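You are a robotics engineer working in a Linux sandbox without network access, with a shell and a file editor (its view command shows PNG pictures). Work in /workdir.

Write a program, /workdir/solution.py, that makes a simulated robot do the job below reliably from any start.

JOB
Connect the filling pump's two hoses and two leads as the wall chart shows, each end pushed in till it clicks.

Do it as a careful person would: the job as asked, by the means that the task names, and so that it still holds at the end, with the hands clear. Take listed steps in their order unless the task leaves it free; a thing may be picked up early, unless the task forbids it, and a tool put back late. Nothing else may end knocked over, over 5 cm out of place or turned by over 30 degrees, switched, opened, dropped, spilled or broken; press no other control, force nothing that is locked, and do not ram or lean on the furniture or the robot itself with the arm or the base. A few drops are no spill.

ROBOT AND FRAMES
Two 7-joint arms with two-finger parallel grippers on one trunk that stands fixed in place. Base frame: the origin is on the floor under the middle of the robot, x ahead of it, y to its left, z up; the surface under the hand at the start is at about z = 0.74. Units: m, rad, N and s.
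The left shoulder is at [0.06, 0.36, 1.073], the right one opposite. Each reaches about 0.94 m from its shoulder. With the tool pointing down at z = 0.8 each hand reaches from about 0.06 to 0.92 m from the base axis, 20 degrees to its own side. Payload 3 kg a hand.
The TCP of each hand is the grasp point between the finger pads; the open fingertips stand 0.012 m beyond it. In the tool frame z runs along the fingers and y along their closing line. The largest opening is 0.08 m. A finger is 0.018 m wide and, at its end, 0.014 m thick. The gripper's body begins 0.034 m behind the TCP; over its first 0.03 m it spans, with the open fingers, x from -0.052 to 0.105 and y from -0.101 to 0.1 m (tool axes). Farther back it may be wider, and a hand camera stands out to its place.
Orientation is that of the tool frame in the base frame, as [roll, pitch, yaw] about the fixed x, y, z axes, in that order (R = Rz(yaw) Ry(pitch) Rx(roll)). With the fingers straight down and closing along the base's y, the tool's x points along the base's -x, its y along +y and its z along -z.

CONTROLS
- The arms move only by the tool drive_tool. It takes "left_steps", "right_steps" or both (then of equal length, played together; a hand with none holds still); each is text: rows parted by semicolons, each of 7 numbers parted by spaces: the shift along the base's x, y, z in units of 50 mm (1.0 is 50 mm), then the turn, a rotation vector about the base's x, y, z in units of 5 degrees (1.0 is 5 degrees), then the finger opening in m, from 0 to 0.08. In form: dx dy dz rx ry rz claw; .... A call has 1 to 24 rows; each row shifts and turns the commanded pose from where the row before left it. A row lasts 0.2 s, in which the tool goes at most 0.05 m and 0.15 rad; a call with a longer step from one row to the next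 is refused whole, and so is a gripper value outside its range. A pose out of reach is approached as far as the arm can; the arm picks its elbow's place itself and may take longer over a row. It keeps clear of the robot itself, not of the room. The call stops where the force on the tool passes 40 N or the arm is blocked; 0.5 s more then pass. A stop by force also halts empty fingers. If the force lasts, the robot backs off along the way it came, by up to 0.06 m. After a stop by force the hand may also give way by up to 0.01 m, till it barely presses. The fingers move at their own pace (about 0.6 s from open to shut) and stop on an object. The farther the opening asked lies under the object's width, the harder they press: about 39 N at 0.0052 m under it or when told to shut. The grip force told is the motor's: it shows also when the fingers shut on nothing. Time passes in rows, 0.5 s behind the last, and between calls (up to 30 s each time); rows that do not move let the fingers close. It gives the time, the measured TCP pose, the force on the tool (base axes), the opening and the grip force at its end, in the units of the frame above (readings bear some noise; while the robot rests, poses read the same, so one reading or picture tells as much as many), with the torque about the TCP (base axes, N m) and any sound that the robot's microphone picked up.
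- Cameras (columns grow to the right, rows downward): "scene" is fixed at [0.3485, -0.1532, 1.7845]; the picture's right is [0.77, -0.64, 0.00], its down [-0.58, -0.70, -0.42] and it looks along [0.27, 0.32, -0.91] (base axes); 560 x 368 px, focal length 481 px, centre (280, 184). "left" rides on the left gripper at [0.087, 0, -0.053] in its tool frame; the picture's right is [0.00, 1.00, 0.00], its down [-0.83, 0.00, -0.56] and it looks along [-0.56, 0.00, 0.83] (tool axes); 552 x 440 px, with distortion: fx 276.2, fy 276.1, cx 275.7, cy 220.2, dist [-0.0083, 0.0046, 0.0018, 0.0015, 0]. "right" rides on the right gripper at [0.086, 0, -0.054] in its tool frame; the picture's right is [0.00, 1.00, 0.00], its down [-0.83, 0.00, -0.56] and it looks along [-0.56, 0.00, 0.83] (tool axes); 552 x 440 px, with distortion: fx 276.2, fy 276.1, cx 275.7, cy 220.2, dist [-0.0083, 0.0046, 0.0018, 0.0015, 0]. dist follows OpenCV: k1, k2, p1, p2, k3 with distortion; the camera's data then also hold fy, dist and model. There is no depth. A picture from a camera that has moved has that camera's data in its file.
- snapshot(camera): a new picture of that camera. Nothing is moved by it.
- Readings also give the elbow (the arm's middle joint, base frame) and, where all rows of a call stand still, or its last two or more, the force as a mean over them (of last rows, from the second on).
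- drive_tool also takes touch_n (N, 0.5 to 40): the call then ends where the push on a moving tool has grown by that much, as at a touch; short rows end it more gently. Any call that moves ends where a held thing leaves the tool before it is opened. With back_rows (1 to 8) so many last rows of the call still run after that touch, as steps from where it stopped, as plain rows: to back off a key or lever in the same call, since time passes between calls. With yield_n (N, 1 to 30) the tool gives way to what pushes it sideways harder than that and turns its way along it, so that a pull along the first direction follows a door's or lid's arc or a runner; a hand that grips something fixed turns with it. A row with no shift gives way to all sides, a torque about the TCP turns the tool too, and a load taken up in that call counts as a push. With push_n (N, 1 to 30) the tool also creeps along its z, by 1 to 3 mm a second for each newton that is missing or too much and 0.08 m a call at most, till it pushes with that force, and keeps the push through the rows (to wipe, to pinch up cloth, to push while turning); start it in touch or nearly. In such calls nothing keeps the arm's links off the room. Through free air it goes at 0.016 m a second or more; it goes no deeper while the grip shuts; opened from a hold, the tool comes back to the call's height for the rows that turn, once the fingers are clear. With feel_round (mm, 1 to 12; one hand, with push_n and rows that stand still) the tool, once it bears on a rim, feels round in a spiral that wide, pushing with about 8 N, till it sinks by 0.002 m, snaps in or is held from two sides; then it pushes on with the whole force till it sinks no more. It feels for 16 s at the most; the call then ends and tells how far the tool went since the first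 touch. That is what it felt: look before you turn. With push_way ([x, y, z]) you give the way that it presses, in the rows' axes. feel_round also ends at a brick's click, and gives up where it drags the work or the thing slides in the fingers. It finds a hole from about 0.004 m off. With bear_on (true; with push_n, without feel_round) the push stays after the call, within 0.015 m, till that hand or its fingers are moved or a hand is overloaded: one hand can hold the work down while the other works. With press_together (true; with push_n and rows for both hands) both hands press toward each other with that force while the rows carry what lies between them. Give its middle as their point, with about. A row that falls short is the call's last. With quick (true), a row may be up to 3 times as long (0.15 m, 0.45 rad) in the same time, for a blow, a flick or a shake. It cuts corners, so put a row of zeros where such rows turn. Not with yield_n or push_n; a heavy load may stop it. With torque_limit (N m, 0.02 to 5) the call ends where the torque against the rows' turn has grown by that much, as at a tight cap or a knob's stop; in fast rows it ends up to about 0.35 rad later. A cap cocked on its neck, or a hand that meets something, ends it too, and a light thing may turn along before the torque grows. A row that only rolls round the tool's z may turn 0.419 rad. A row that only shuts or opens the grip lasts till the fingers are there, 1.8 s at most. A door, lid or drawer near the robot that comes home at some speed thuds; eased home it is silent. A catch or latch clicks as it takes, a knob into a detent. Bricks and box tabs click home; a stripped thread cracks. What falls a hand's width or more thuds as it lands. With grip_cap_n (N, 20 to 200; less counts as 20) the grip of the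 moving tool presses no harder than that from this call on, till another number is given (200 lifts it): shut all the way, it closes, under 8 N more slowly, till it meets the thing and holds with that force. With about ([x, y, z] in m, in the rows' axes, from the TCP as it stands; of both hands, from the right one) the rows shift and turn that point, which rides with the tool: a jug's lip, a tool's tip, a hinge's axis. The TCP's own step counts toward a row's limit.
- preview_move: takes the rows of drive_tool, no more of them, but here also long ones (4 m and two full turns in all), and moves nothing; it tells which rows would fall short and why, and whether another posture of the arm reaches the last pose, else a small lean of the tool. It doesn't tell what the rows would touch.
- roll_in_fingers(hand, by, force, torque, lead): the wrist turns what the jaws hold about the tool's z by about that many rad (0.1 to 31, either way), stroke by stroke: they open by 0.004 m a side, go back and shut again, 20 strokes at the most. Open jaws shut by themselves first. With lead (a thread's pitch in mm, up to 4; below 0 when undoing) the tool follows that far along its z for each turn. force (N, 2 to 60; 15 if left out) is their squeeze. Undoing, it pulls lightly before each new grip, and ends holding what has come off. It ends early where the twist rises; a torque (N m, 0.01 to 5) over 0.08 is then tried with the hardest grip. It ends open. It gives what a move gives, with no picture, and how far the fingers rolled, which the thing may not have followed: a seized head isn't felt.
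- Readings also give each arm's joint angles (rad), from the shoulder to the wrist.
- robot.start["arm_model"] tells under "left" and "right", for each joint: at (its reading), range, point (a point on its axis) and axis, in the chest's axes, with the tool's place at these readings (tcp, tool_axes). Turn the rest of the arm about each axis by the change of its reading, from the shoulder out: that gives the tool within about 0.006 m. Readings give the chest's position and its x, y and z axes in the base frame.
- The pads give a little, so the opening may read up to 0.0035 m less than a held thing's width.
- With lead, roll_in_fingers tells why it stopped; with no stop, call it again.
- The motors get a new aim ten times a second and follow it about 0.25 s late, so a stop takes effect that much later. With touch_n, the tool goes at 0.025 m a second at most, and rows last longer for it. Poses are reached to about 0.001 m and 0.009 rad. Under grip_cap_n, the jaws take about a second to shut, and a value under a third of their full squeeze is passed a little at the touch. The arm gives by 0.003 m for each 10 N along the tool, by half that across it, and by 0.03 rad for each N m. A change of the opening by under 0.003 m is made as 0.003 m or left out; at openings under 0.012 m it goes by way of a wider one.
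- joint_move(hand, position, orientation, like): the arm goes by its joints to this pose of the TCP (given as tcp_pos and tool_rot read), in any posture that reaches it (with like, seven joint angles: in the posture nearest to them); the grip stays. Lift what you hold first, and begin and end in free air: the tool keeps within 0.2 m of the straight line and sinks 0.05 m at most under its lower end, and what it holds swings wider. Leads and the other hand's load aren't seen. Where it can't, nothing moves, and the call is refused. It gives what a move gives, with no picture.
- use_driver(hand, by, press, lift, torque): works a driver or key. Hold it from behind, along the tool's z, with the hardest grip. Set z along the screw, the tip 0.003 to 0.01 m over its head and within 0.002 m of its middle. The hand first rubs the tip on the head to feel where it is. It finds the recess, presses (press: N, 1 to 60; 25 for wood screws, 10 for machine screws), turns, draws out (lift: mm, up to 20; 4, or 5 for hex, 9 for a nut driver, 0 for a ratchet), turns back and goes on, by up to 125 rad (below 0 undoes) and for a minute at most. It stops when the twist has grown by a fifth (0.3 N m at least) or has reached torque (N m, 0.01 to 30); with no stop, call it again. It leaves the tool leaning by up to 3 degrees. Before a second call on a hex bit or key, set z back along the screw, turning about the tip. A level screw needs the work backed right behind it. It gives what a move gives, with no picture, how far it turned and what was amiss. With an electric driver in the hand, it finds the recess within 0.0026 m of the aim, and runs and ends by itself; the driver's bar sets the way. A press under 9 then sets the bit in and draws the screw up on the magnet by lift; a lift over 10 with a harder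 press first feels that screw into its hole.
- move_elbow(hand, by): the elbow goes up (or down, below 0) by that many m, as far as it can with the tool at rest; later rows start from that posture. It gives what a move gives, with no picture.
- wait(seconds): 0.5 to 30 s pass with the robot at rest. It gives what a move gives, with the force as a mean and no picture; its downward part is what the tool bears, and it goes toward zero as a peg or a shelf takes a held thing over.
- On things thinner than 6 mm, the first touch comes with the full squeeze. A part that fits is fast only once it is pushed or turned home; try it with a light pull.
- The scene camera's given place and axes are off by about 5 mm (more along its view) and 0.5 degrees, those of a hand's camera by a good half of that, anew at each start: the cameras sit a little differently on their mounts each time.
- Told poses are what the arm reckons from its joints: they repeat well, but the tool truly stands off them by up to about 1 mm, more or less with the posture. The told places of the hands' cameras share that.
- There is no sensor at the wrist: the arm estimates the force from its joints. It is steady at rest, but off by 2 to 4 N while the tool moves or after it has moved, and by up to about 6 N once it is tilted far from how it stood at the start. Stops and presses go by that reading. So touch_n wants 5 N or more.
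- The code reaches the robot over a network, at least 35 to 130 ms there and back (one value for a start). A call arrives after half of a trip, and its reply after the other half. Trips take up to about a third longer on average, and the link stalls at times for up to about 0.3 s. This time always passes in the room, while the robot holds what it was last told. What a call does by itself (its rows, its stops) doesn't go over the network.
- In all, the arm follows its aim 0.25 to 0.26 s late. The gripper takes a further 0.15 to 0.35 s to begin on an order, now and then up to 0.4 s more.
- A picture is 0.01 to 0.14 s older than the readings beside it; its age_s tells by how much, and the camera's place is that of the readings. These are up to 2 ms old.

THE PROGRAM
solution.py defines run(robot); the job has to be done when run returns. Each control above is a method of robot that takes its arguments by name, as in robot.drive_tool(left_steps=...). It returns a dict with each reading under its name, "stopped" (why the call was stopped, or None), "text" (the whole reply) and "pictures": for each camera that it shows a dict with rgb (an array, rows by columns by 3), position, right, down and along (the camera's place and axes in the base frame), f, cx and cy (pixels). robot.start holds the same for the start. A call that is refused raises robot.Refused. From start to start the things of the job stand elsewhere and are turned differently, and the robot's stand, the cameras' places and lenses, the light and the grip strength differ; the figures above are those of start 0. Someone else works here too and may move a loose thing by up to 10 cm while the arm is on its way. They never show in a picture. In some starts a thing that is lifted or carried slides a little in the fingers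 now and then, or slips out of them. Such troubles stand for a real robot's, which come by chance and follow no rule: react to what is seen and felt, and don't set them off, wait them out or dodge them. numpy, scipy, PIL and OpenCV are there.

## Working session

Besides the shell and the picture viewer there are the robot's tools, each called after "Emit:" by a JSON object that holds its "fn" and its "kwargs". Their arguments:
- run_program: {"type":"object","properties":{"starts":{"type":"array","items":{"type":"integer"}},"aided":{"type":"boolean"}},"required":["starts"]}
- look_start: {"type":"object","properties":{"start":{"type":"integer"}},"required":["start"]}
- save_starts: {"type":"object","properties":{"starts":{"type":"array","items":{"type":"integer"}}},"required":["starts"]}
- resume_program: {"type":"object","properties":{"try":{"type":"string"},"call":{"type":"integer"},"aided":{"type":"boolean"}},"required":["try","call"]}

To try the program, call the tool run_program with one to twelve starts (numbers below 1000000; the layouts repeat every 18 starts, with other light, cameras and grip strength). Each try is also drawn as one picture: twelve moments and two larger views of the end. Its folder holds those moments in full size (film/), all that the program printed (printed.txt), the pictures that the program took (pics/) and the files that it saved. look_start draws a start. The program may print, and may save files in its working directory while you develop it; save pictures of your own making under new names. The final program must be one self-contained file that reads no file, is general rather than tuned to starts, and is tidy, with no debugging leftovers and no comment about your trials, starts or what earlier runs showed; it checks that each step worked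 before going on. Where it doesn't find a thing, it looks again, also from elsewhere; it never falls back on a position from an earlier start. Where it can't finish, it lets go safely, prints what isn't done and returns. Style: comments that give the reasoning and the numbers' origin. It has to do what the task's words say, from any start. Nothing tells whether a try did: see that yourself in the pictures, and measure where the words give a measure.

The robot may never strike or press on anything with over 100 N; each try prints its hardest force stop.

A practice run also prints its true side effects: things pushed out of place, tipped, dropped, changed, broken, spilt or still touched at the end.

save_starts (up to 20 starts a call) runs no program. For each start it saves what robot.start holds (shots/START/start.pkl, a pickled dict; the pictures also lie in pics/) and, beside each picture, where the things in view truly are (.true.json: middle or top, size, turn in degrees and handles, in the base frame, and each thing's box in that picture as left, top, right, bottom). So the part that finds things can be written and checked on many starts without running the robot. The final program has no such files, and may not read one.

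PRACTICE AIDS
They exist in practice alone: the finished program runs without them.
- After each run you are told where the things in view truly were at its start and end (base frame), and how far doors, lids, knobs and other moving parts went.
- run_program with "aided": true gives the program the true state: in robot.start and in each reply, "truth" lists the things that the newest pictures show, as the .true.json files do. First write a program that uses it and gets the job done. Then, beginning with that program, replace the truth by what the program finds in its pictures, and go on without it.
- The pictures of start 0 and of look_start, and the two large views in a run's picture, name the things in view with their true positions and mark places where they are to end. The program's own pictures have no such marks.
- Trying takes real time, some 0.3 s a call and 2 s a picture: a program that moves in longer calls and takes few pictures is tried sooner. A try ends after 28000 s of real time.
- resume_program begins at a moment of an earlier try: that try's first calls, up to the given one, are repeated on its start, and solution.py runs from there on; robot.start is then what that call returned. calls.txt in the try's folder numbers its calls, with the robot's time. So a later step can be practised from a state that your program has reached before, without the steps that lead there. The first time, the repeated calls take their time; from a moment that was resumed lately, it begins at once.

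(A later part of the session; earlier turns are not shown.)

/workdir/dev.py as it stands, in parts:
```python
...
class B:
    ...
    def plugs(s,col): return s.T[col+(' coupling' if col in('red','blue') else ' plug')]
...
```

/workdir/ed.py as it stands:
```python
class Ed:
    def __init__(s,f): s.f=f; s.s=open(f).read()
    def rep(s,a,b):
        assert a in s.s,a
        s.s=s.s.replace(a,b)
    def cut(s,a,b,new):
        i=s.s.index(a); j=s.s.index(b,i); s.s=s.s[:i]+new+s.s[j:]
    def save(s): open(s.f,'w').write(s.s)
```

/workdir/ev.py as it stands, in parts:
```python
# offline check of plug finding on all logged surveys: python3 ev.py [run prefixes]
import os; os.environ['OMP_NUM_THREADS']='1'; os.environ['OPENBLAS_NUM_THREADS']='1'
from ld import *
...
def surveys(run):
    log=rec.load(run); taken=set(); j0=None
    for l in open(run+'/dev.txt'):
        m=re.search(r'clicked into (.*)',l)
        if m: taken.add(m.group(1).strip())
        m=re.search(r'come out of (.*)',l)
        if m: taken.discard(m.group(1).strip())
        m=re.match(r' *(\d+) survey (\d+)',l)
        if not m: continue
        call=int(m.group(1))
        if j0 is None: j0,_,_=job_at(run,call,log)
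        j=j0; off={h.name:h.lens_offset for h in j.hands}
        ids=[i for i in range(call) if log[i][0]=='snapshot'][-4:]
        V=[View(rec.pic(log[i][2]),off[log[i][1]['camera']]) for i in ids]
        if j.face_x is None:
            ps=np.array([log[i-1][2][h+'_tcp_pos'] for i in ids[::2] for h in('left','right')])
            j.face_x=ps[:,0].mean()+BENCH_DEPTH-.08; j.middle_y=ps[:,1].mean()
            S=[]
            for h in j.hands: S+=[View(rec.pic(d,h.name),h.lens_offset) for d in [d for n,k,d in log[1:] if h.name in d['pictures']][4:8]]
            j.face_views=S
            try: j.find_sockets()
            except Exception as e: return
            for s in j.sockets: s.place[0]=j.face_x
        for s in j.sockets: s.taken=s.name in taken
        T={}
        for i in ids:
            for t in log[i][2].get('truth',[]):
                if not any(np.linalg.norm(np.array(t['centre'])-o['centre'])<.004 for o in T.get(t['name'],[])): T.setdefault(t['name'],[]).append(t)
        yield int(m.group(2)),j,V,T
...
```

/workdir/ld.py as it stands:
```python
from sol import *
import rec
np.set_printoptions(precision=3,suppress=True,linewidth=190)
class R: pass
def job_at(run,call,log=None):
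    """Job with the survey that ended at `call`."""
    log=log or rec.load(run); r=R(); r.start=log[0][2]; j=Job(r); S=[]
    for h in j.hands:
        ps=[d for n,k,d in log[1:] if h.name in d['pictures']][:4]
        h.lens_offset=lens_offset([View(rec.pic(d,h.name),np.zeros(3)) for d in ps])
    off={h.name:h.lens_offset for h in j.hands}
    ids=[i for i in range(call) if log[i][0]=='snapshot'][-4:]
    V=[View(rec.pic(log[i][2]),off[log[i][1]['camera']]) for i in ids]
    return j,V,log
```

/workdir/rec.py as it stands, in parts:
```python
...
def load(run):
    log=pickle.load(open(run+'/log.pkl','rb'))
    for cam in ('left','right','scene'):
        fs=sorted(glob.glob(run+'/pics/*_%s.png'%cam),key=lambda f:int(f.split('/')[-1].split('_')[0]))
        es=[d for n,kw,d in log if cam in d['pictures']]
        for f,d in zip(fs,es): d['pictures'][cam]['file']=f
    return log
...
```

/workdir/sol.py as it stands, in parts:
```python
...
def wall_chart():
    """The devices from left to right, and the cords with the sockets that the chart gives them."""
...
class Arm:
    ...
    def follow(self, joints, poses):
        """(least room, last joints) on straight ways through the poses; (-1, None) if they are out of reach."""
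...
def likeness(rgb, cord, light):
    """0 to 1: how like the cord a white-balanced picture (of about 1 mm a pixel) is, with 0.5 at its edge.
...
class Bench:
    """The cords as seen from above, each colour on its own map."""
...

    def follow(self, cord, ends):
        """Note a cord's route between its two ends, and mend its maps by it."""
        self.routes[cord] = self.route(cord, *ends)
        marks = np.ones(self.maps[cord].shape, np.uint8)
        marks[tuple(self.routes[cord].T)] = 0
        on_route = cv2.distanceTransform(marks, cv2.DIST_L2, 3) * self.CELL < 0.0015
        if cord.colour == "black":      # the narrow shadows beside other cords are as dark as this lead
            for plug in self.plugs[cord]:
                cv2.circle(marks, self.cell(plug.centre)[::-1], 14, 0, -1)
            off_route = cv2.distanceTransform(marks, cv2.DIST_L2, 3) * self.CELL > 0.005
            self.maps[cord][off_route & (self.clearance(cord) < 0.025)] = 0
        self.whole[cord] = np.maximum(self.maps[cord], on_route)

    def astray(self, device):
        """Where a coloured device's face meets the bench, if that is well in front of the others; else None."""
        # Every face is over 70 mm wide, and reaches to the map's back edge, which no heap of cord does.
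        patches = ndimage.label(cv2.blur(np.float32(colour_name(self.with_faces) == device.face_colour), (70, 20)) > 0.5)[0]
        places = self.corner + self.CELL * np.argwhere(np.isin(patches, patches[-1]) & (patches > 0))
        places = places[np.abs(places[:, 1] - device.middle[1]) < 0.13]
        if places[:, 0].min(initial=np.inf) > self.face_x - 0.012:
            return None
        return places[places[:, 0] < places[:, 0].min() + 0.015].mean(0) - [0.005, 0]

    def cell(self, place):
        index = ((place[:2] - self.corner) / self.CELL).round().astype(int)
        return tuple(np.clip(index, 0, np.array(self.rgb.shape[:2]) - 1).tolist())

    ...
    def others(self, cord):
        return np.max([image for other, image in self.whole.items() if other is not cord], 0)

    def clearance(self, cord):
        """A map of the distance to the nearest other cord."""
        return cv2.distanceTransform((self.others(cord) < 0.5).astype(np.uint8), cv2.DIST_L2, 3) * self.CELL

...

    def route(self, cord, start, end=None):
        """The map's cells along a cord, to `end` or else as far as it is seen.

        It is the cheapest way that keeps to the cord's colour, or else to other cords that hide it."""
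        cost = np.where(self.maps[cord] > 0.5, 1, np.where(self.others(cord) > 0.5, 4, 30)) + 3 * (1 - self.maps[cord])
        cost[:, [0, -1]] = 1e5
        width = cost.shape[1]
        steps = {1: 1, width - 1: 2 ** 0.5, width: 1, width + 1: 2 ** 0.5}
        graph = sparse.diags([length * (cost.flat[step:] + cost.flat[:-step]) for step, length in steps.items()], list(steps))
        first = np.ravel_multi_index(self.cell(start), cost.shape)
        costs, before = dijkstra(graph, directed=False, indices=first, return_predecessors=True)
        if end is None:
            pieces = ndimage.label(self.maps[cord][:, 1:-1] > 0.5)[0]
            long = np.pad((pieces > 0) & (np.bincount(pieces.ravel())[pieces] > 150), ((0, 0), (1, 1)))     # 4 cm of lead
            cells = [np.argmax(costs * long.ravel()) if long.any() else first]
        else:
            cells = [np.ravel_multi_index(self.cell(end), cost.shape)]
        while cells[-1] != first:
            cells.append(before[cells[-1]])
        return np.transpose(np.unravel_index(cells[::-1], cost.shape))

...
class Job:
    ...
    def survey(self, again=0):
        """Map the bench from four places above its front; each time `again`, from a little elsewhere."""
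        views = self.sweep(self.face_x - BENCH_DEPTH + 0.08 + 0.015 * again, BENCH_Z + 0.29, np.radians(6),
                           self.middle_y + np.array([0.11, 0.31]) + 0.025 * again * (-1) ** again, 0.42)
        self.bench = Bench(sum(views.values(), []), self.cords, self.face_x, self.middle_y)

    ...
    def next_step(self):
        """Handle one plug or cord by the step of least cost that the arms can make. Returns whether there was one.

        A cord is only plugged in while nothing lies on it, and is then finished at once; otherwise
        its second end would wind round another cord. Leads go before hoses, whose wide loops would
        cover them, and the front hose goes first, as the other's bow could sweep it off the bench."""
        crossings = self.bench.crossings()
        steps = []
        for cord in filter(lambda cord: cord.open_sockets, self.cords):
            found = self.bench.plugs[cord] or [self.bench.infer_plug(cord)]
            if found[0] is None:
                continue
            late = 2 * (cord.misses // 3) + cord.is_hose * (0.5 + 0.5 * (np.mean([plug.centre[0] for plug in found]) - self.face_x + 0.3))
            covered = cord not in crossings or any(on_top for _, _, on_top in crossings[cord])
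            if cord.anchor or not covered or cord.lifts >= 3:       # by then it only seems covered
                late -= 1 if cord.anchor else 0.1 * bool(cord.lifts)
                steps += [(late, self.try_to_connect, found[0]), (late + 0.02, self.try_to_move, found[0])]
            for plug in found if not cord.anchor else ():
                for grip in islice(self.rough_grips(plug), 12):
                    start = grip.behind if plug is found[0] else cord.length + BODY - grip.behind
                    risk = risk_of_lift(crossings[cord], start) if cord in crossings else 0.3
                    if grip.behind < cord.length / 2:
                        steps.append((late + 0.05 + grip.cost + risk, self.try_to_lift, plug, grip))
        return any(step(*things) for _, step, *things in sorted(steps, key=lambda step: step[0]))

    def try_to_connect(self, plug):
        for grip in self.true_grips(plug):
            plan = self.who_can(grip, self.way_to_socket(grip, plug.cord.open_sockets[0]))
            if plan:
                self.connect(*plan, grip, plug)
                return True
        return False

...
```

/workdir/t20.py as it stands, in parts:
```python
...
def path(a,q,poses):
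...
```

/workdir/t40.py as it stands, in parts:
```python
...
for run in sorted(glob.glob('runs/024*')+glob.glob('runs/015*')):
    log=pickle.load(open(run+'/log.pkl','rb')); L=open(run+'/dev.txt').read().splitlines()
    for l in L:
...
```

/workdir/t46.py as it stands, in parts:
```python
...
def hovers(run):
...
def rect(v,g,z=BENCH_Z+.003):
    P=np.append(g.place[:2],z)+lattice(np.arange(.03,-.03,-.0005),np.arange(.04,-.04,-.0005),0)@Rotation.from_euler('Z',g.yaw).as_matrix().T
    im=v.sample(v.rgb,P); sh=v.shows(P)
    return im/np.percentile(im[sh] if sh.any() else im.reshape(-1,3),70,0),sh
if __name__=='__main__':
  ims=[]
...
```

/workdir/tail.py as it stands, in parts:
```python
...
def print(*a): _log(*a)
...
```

View /workdir/v/d.png

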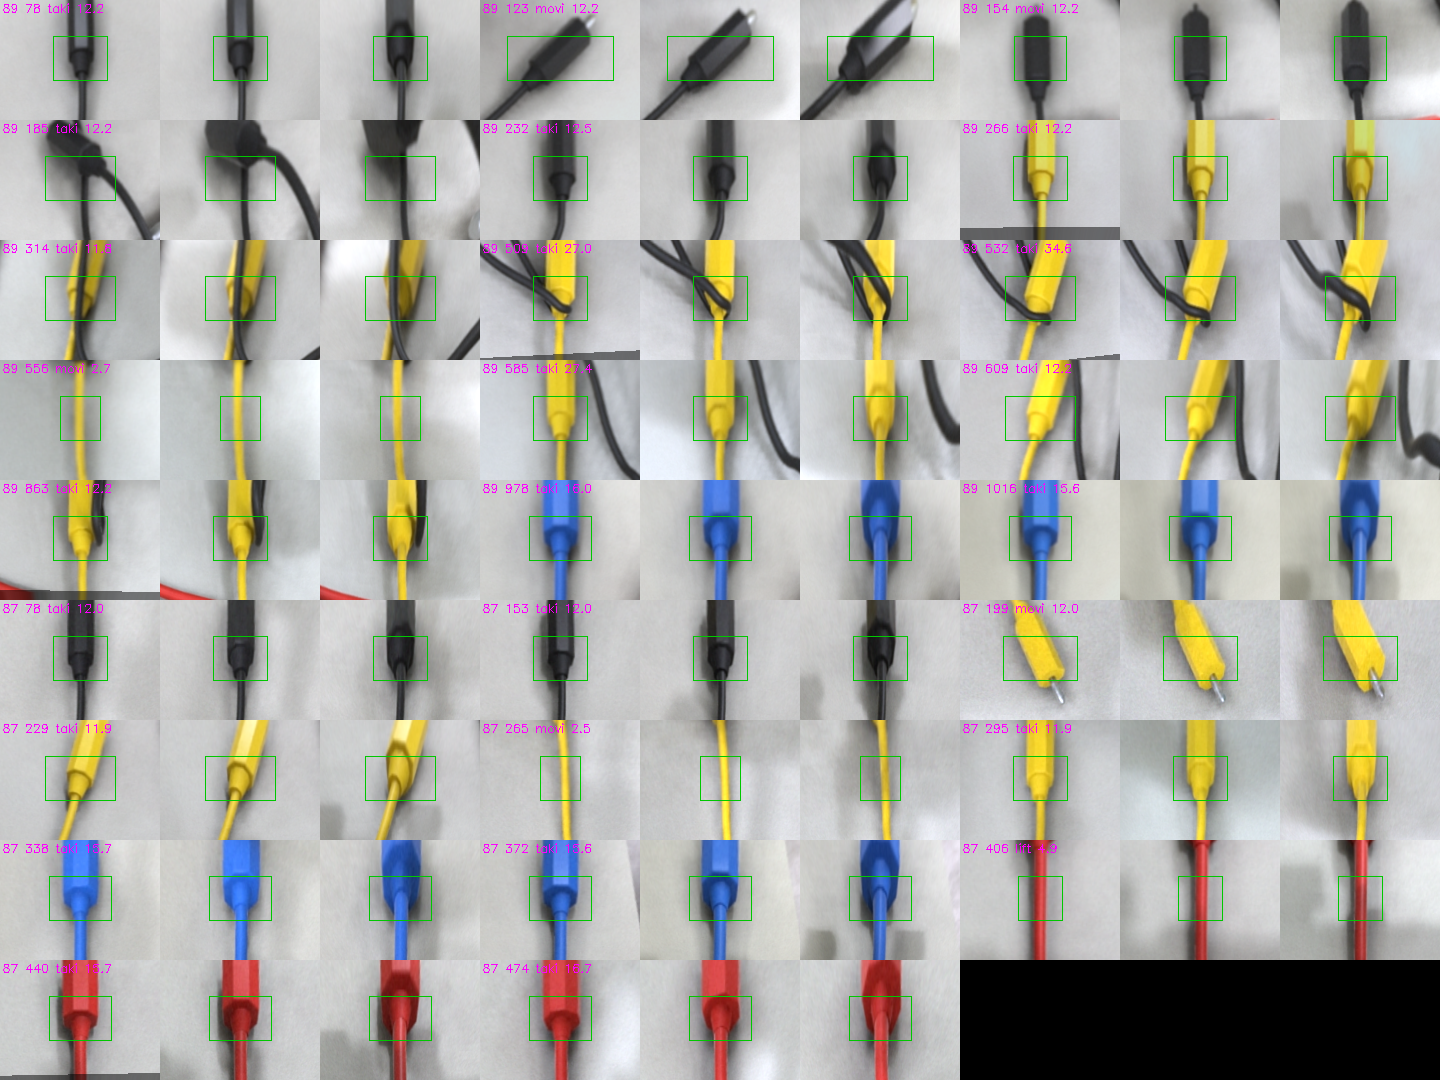

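```bash
cd /workdir && cat > t47.py <<'E'
import os; os.environ['OMP_NUM_THREADS']='1'
from t46 import *
from multiprocessing import Pool
def one(run):
    out=[]
    try:
      for c,col,kind,g,V,gap in hovers(run):
        if len(V)==3: out.append((run[5:],c,col,kind,g,gap,[(a.astype(np.float16),b) for a,b in (rect(v,g) for v in V)]))
    except Exception as e: print(run,repr(e))
    return out
if __name__=='__main__':
    runs=[r for p in('013','014','015','024','026','027') for r in sorted(glob.glob('runs/'+p+'*')) if os.path.exists(r+'/log.pkl')]
    with Pool(2) as P: D=sum(P.map(one,runs,1),[])
    pickle.dump(D,open('hov.pkl','wb')); print(len(D))
E
time python3 t47.py; cat > t48.py <<'E'
from t46 import *
D=pickle.load(open('hov.pkl','rb')); cords=wall_chart()[1]
al,asd=np.meshgrid(np.arange(.03,-.03,-.0005),np.arange(.04,-.04,-.0005),indexing='ij')
rows=[]
for run,c,col,kind,g,gap,ims in D:
    zone=(al>-.010)&(al<.02)&(abs(asd)<g.opening/2+.010)
    res={}
    for o in cords:
        if o.colour==col: continue
        a=[]
        for im,sh in ims:
            im=im.astype(np.float32)
            m=((im.max(-1)<.42)&(np.ptp(im,axis=-1)<.1)) if o.colour=='black' else likeness(im,o,1)>.5
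            m=cv2.morphologyEx(np.uint8(m),cv2.MORPH_OPEN,np.ones((4,4),np.uint8))>0
            a.append(int((m&zone&sh).sum()*.25))
        if max(a)>0: res[o.colour]=a
    if res: rows.append((run,c,col,kind,gap,res,ims,g))
print(len(D),len(rows))
rows.sort(key=lambda r:max(sorted(a)[1] for a in r[5].values()))
out=[]
for run,c,col,kind,gap,res,ims,g in rows[int(sys.argv[1]):int(sys.argv[2])]:
    row=[]
    for im,sh in ims:
        im=(np.clip(im.astype(float)[...,::-1]*.8,0,1)*255).astype(np.uint8).copy(); im[~sh]//=2
        o=int(g.opening/2/.0005); cv2.rectangle(im,(80-o,60-24),(80+o,60+20),(0,200,0)); row.append(im)
    im=np.hstack(row); cv2.putText(im,'%s %d %s %.1f %s'%(run[1:3]+run[9:],c,kind[:4],gap,str(res).replace("'",'')),(2,12),0,.4,(255,0,255)); out.append(im)
while len(out)%3: out.append(out[-1]*0)
cv2.imwrite('v/d.png',np.vstack([np.hstack(out[i:i+3]) for i in range(0,len(out),3)]))
E
python3 t48.py 0 30
```

```text
580
580 289
real	0m30.765s
user	0m52.972s
sys	0m2.398s
```

View /workdir/v/d.png

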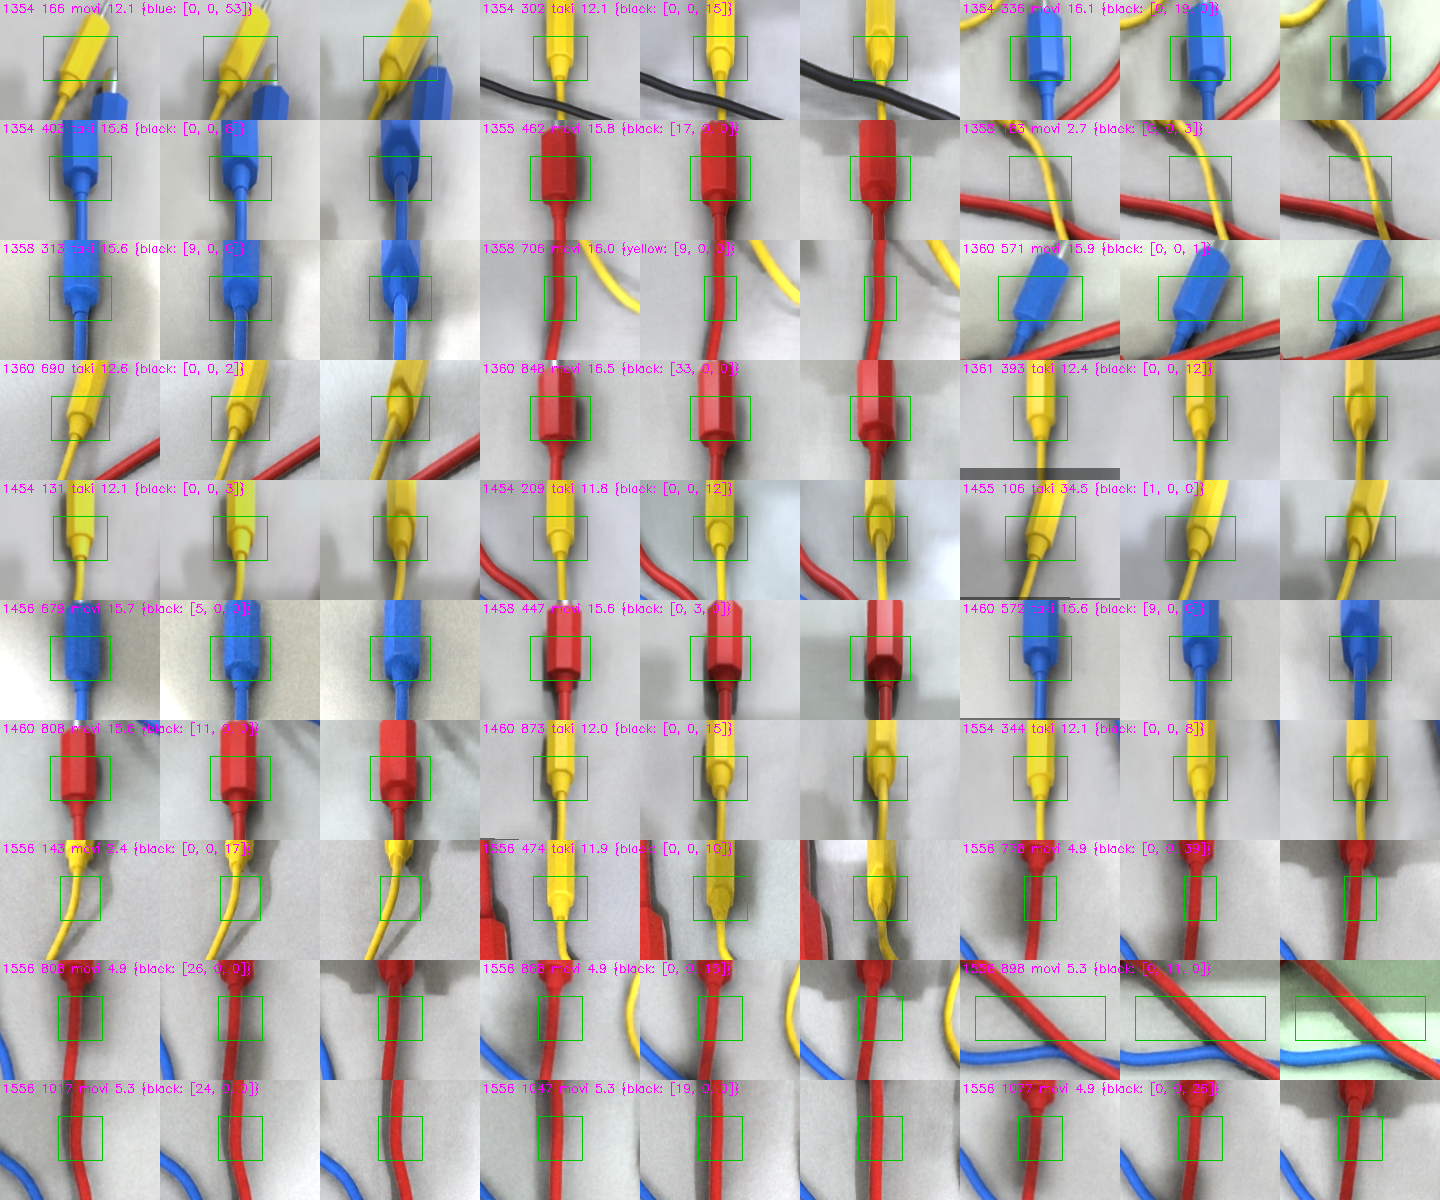

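```bash
cd /workdir && cat > t49.py <<'E'
from t46 import *
D=pickle.load(open('hov.pkl','rb')); cords=wall_chart()[1]
al,asd=np.meshgrid(np.arange(.03,-.03,-.0005),np.arange(.04,-.04,-.0005),indexing='ij')
rows=[]
for run,c,col,kind,g,gap,ims in D:
    if col=='black': continue
    zone=(al>-.010)&(al<.02)&(abs(asd)<g.opening/2+.010); a=[]
    for im,sh in ims:
        im=im.astype(np.float32)
        d=cv2.dilate(im.max(-1)+np.ptp(im,axis=-1),np.ones((4,4),np.uint8))
        a.append(round(float(d[zone&sh].min(initial=9)),2))
    rows.append((run,c,col,kind,gap,a,ims,g))
rows.sort(key=lambda r:np.mean(r[5]))
print([round(float(np.mean(r[5])),2) for r in rows[:60]])
out=[]
for run,c,col,kind,gap,res,ims,g in rows[int(sys.argv[1]):int(sys.argv[2])]:
    row=[]
    for im,sh in ims:
        im=(np.clip(im.astype(float)[...,::-1]*.8,0,1)*255).astype(np.uint8).copy(); im[~sh]//=2
        o=int(g.opening/2/.0005); cv2.rectangle(im,(80-o,60-24),(80+o,60+20),(0,200,0)); row.append(im)
    im=np.hstack(row); cv2.putText(im,'%s %d %s %.1f %s'%(run[1:3]+run[9:],c,kind[:4],gap,str(res).replace("'",'')),(2,12),0,.4,(255,0,255)); out.append(im)
while len(out)%3: out.append(out[-1]*0)
cv2.imwrite('v/d.png',np.vstack([np.hstack(out[i:i+3]) for i in range(0,len(out),3)]))
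E
python3 t49.py 0 33
```

```text
[0.14, 0.16, 0.16, 0.16, 0.18, 0.19, 0.2, 0.21, 0.21, 0.23, 0.24, 0.24, 0.25, 0.25, 0.25, 0.25, 0.25, 0.25, 0.25, 0.26, 0.26, 0.26, 0.26, 0.26, 0.27, 0.27, 0.27, 0.27, 0.28, 0.28, 0.28, 0.29, 0.29, 0.29, 0.29, 0.29, 0.29, 0.3, 0.3, 0.3, 0.3, 0.3, 0.3, 0.3, 0.31, 0.31, 0.31, 0.31, 0.31, 0.31, 0.31, 0.31, 0.31, 0.32, 0.32, 0.32, 0.32, 0.32, 0.32, 0.32]
```

View /workdir/v/d.png

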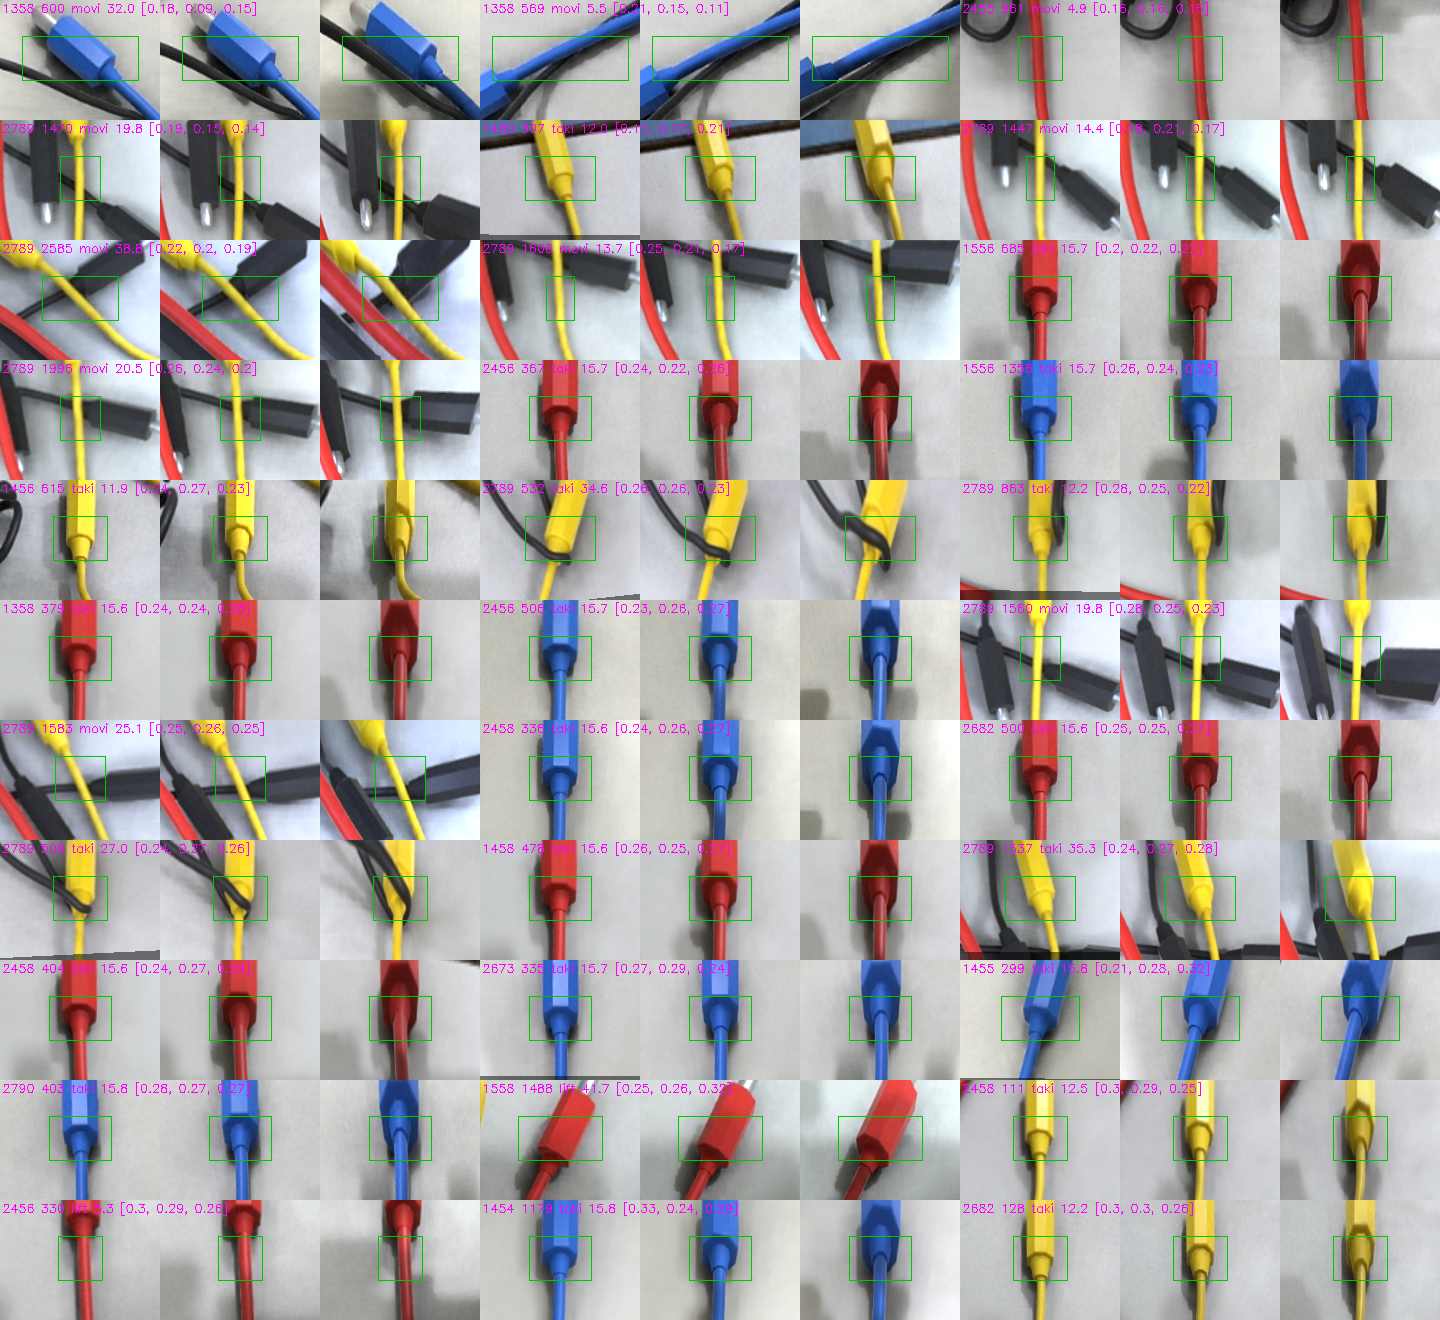

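```bash
cd /workdir && cat > t50.py <<'E'
# cache the Bench inputs (stitched picture, ends) of all logged surveys
from ev import *
def one(run):
    out=[]
    for n,j,V,T in surveys(run):
        if n>26: break
        raw={}
        old=Bench.follow; Bench.follow=lambda *a:None
        b=Bench(V,j.cords,j.face_x,j.middle_y); Bench.follow=old
        b.views=None; b.with_faces=None
        b.rgb=b.rgb.astype(np.float16); b.maps={c:m.astype(np.float16) for c,m in b.maps.items()}; b.whole=None
        out.append((run[5:],n,pickle.dumps((b,j.cords))))
    return out
if __name__=='__main__':
    runs=[r for p in sys.argv[2:] for r in sorted(glob.glob('runs/'+p+'*')) if os.path.exists(r+'/dev.txt') and os.path.exists(r+'/log.pkl')]
    with Pool(2) as P: R_=sum(P.map(one,runs,1),[])
    pickle.dump(R_,open(sys.argv[1],'wb')); print(len(R_))
E
df -h /workdir | tail -1; free -g | head -2; time python3 t50.py /tmp/b1.pkl 024 026 027
```

```text
/dev/vda        252G  6.9G   75G   9% /
               total        used        free      shared  buff/cache   available
Mem:               3           0           2           0           1           3
309
real	2m57.034s
user	5m8.691s
sys	0m25.539s
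```

```bash
cd /workdir && cat > e2.py <<'E'
from ed import Ed
e=Ed('sol.py')
e.rep('''        cost = np.where(self.maps[cord] > 0.5, 1, np.where(self.others(cord) > 0.5, 4, 30)) + 3 * (1 - self.maps[cord])
        cost[:, [0, -1]] = 1e5
''','''        cost = np.minimum(33 ** (1 - self.maps[cord]) ** 2, np.where(self.others(cord) > 0.5, 7, 33))
        cost[-15:] = 33         # the shade under the devices' fronts is no cord
        for socket in filter(lambda socket: socket.taken, cord.sockets):
            # Up in the air, it shows beside its true place, and where two pictures join it may not show at all.
            row, column = self.cell(socket.place - [0.10, 0.02, 0])
            cost[row:, column:column + 40] = cost[row:, column:column + 40].clip(max=7)
        cost[:, [0, -1]] = 1e5
''')
e.save()
E
python3 e2.py; cat > t51.py <<'E'
from ev import *
D=pickle.load(open('/tmp/b1.pkl','rb'))
def load(s):
    b,cords=pickle.loads(s); b.rgb=b.rgb.astype(np.float32); b.maps={c:m.astype(np.float32) for c,m in b.maps.items()}; b.whole=dict(b.maps); b.routes={}
    return b,cords
def ends(b,c): return [s.place for s in c.sockets if s.taken]+[p.centre for p in b.plugs[c]]
def length(r): return np.linalg.norm(np.diff(r[::6],axis=0),axis=1).sum()
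if __name__=='__main__':
    rows=[]; last={}
    for run,n,s in D:
        b,cords=load(s); c=cords[0]
        if len(ends(b,c))<2: continue
        raw=b.maps[c].copy(); clear=b.clearance(c); b.follow(c,ends(b,c)); r=b.routes[c]
        L=length(r); k=sum(s.taken for s in c.sockets)
        if run in last and abs(last[run]-L)<8: continue
        last[run]=L
        im=(np.clip(b.rgb[...,::-1]*.8,0,1)*255).astype(np.uint8).copy()
        im[(raw>.5)&(b.maps[c]<.5)&(clear>.010)]=(0,255,0); im[tuple(r.T)]=(255,0,255)
        cv2.putText(im,'%s %d L%d'%(run,n,L),(300,12),0,.45,(0,0,0))
        rows.append((L,k,run,n,im[:,290:]))
    for k in range(3): print(k,sorted(int(r[0]) for r in rows if r[1]==k))
    pickle.dump(rows,open('/tmp/rows.pkl','wb'))
E
python3 t51.py; cat > t52.py <<'E'
import pickle,sys,cv2,numpy as np
rows=sorted([r for r in pickle.load(open('/tmp/rows.pkl','rb')) if str(r[1]) in sys.argv[1]],key=lambda r:r[0])[int(sys.argv[2]):int(sys.argv[3])]
ims=[cv2.resize(r[4],(420,252),interpolation=cv2.INTER_AREA) for r in rows]
while len(ims)%4: ims.append(ims[-1]*0)
cv2.imwrite('v/d.png',np.vstack([np.hstack(ims[i:i+4]) for i in range(0,len(ims),4)]))
E
python3 t52.py 012 0 16
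```

```text
0 [361, 366, 367, 367, 367, 368, 369, 369, 369, 370, 370, 371, 371, 371, 371, 371, 372, 372, 374, 376, 376]
1 [147, 256, 264, 282, 293, 329, 344, 364, 366, 376, 377, 383]
2 [96, 105, 121, 137, 155, 239, 249, 359, 361, 368, 370, 370, 376, 377, 377, 377, 378, 378, 379, 379, 385]
```

View /workdir/v/d.png

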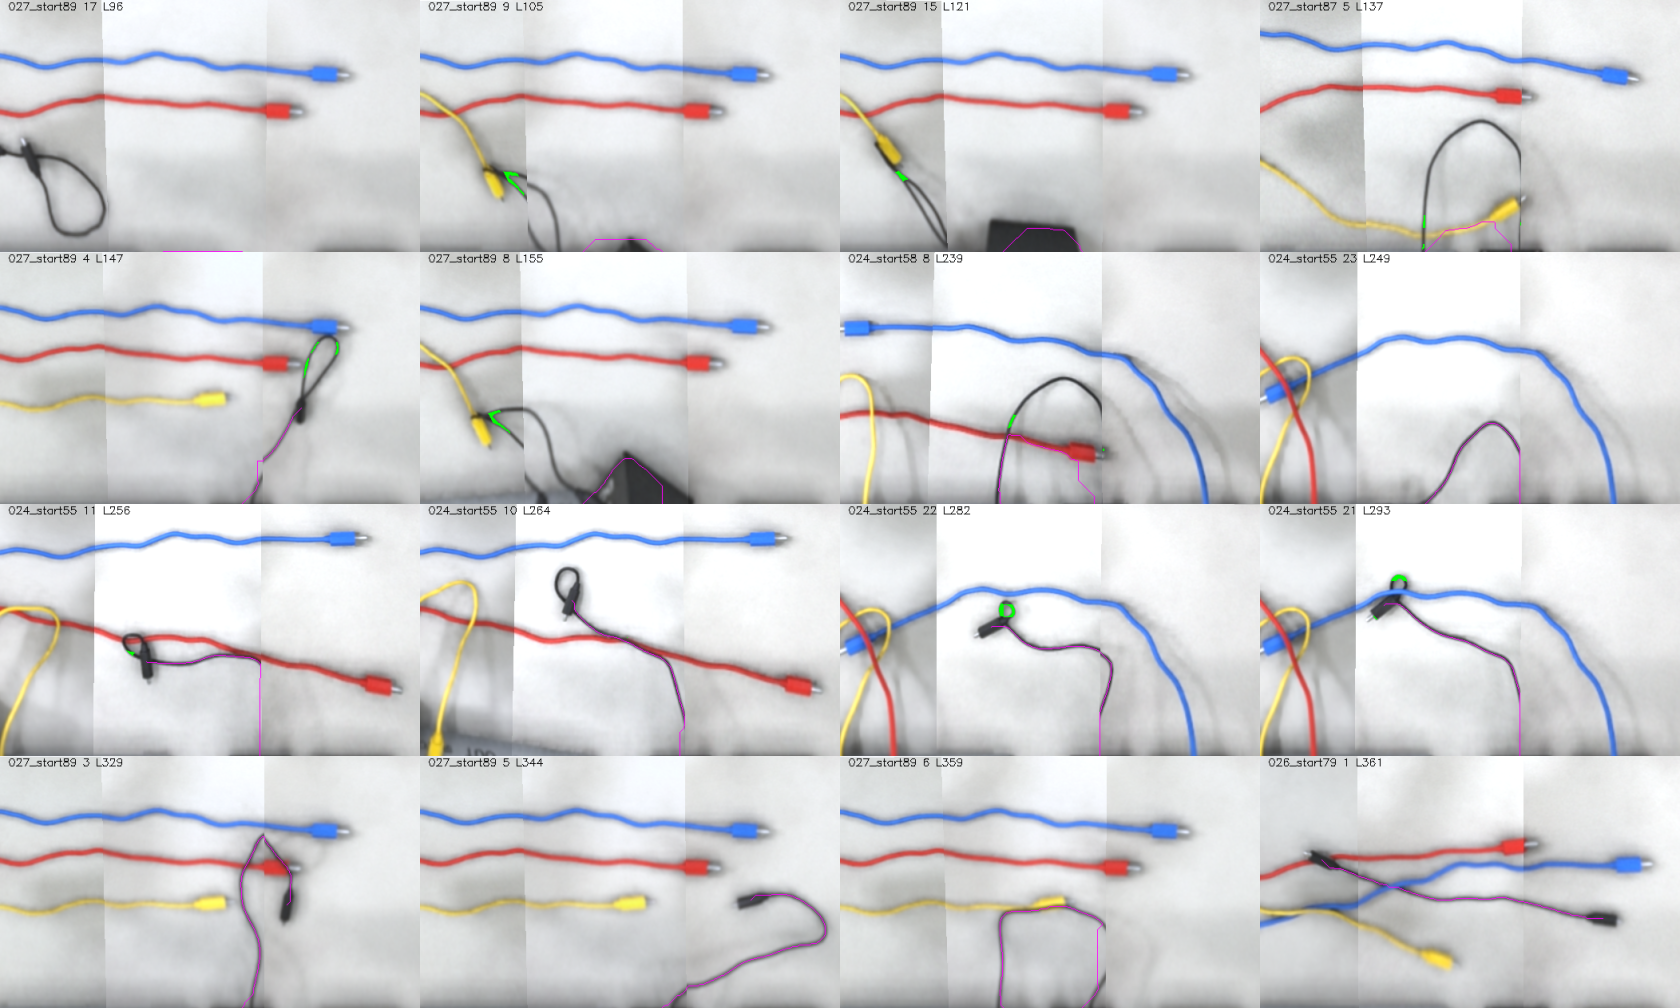

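```bash
cd /workdir && cat > e3.py <<'E'
from ed import Ed
e=Ed('sol.py')
e.cut("    def follow(self, cord, ends):","    def astray(",'''    def follow(self, cord, ends):
        """Note a cord's route between its two ends and, if that is as long as the cord, mend its maps by it."""
        for hidden in (7, 33):      # at the first price it may cut across a loop under another cord
            self.routes[cord] = self.route(cord, *ends, hidden)
            if self.CELL * np.linalg.norm(np.diff(self.routes[cord][::6], axis=0), axis=1).sum() > cord.length:
                break
        else:
            return
        marks = np.ones(self.maps[cord].shape, np.uint8)
        marks[tuple(self.routes[cord].T)] = 0
        # One that is plugged in gets a wider berth: caught by the fingers, it would drag the devices along.
        on_route = cv2.distanceTransform(marks, cv2.DIST_L2, 3) * self.CELL < (0.006 if cord.anchor else 0.0015)
        if cord.colour == "black":      # the narrow shadows beside other cords are as dark as this lead
            for plug in self.plugs[cord]:
                cv2.circle(marks, self.cell(plug.centre)[::-1], 14, 0, -1)
            off_route = cv2.distanceTransform(marks, cv2.DIST_L2, 3) * self.CELL > 0.005
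            self.maps[cord][off_route & (self.clearance(cord) < 0.025)] = 0
        self.whole[cord] = np.maximum(self.maps[cord], on_route)

''')
e.rep("def route(self, cord, start, end=None):","def route(self, cord, start, end=None, hidden=7):")
e.rep('''        It is the cheapest way that keeps to the cord's colour, or else to other cords that hide it."""''',
      '''        It is the cheapest way, where a cell costs 1 in the cord's colour, `hidden` under another cord and 33 if bare."""''')
e.rep("np.where(self.others(cord) > 0.5, 7, 33))","np.where(self.others(cord) > 0.5, hidden, 33))")
e.rep('''        """Map the bench from four places above its front; each time `again`, from a little elsewhere."""
''','''        """Map the bench from four places above its front; each time `again`, from a little elsewhere."""
        # The pictures then join midway between sockets, and not where a cord hangs in the air.
''')
e.rep("self.middle_y + np.array([0.11, 0.31]) + 0.025 * again * (-1) ** again, 0.42)","self.middle_y + np.array([0.125, 0.375]) + 0.025 * again * (-1) ** again, 0.50)")
e.rep('''            covered = cord not in crossings''','''            late += 0.025 * self.would_bury(cord)
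            covered = cord not in crossings''')
e.rep('''    def try_to_connect(self, plug):''','''    def would_bury(self, cord):
        """Whether a lead's finished loop, which reaches 0.15 out from the faces, would lie on the other lead's plug."""
        low, high = sorted(socket.place[1] for socket in cord.sockets)
        return not cord.is_hose and any(low - 0.04 < plug.centre[1] < high + 0.04 and plug.centre[0] > self.face_x - 0.18
                                        for other in self.cords if other is not cord and not other.is_hose
                                        for plug in self.bench.plugs[other])

    def try_to_connect(self, plug):''')
e.save()
E
python3 e3.py; python3 t51.py; python3 t52.py 2 0 12; sed -i 's/ps\[:,1\].mean()/ps[:,1].mean()/' ev.py
```

```text
0 [361, 366, 367, 367, 367, 368, 369, 369, 369, 370, 370, 371, 371, 371, 371, 371, 372, 372, 374, 376, 376]
1 [147, 256, 264, 282, 293, 329, 344, 364, 366, 376, 377, 383]
2 [96, 105, 121, 155, 249, 359, 361, 368, 370, 376, 377, 377, 377, 378, 378, 379, 379]
```

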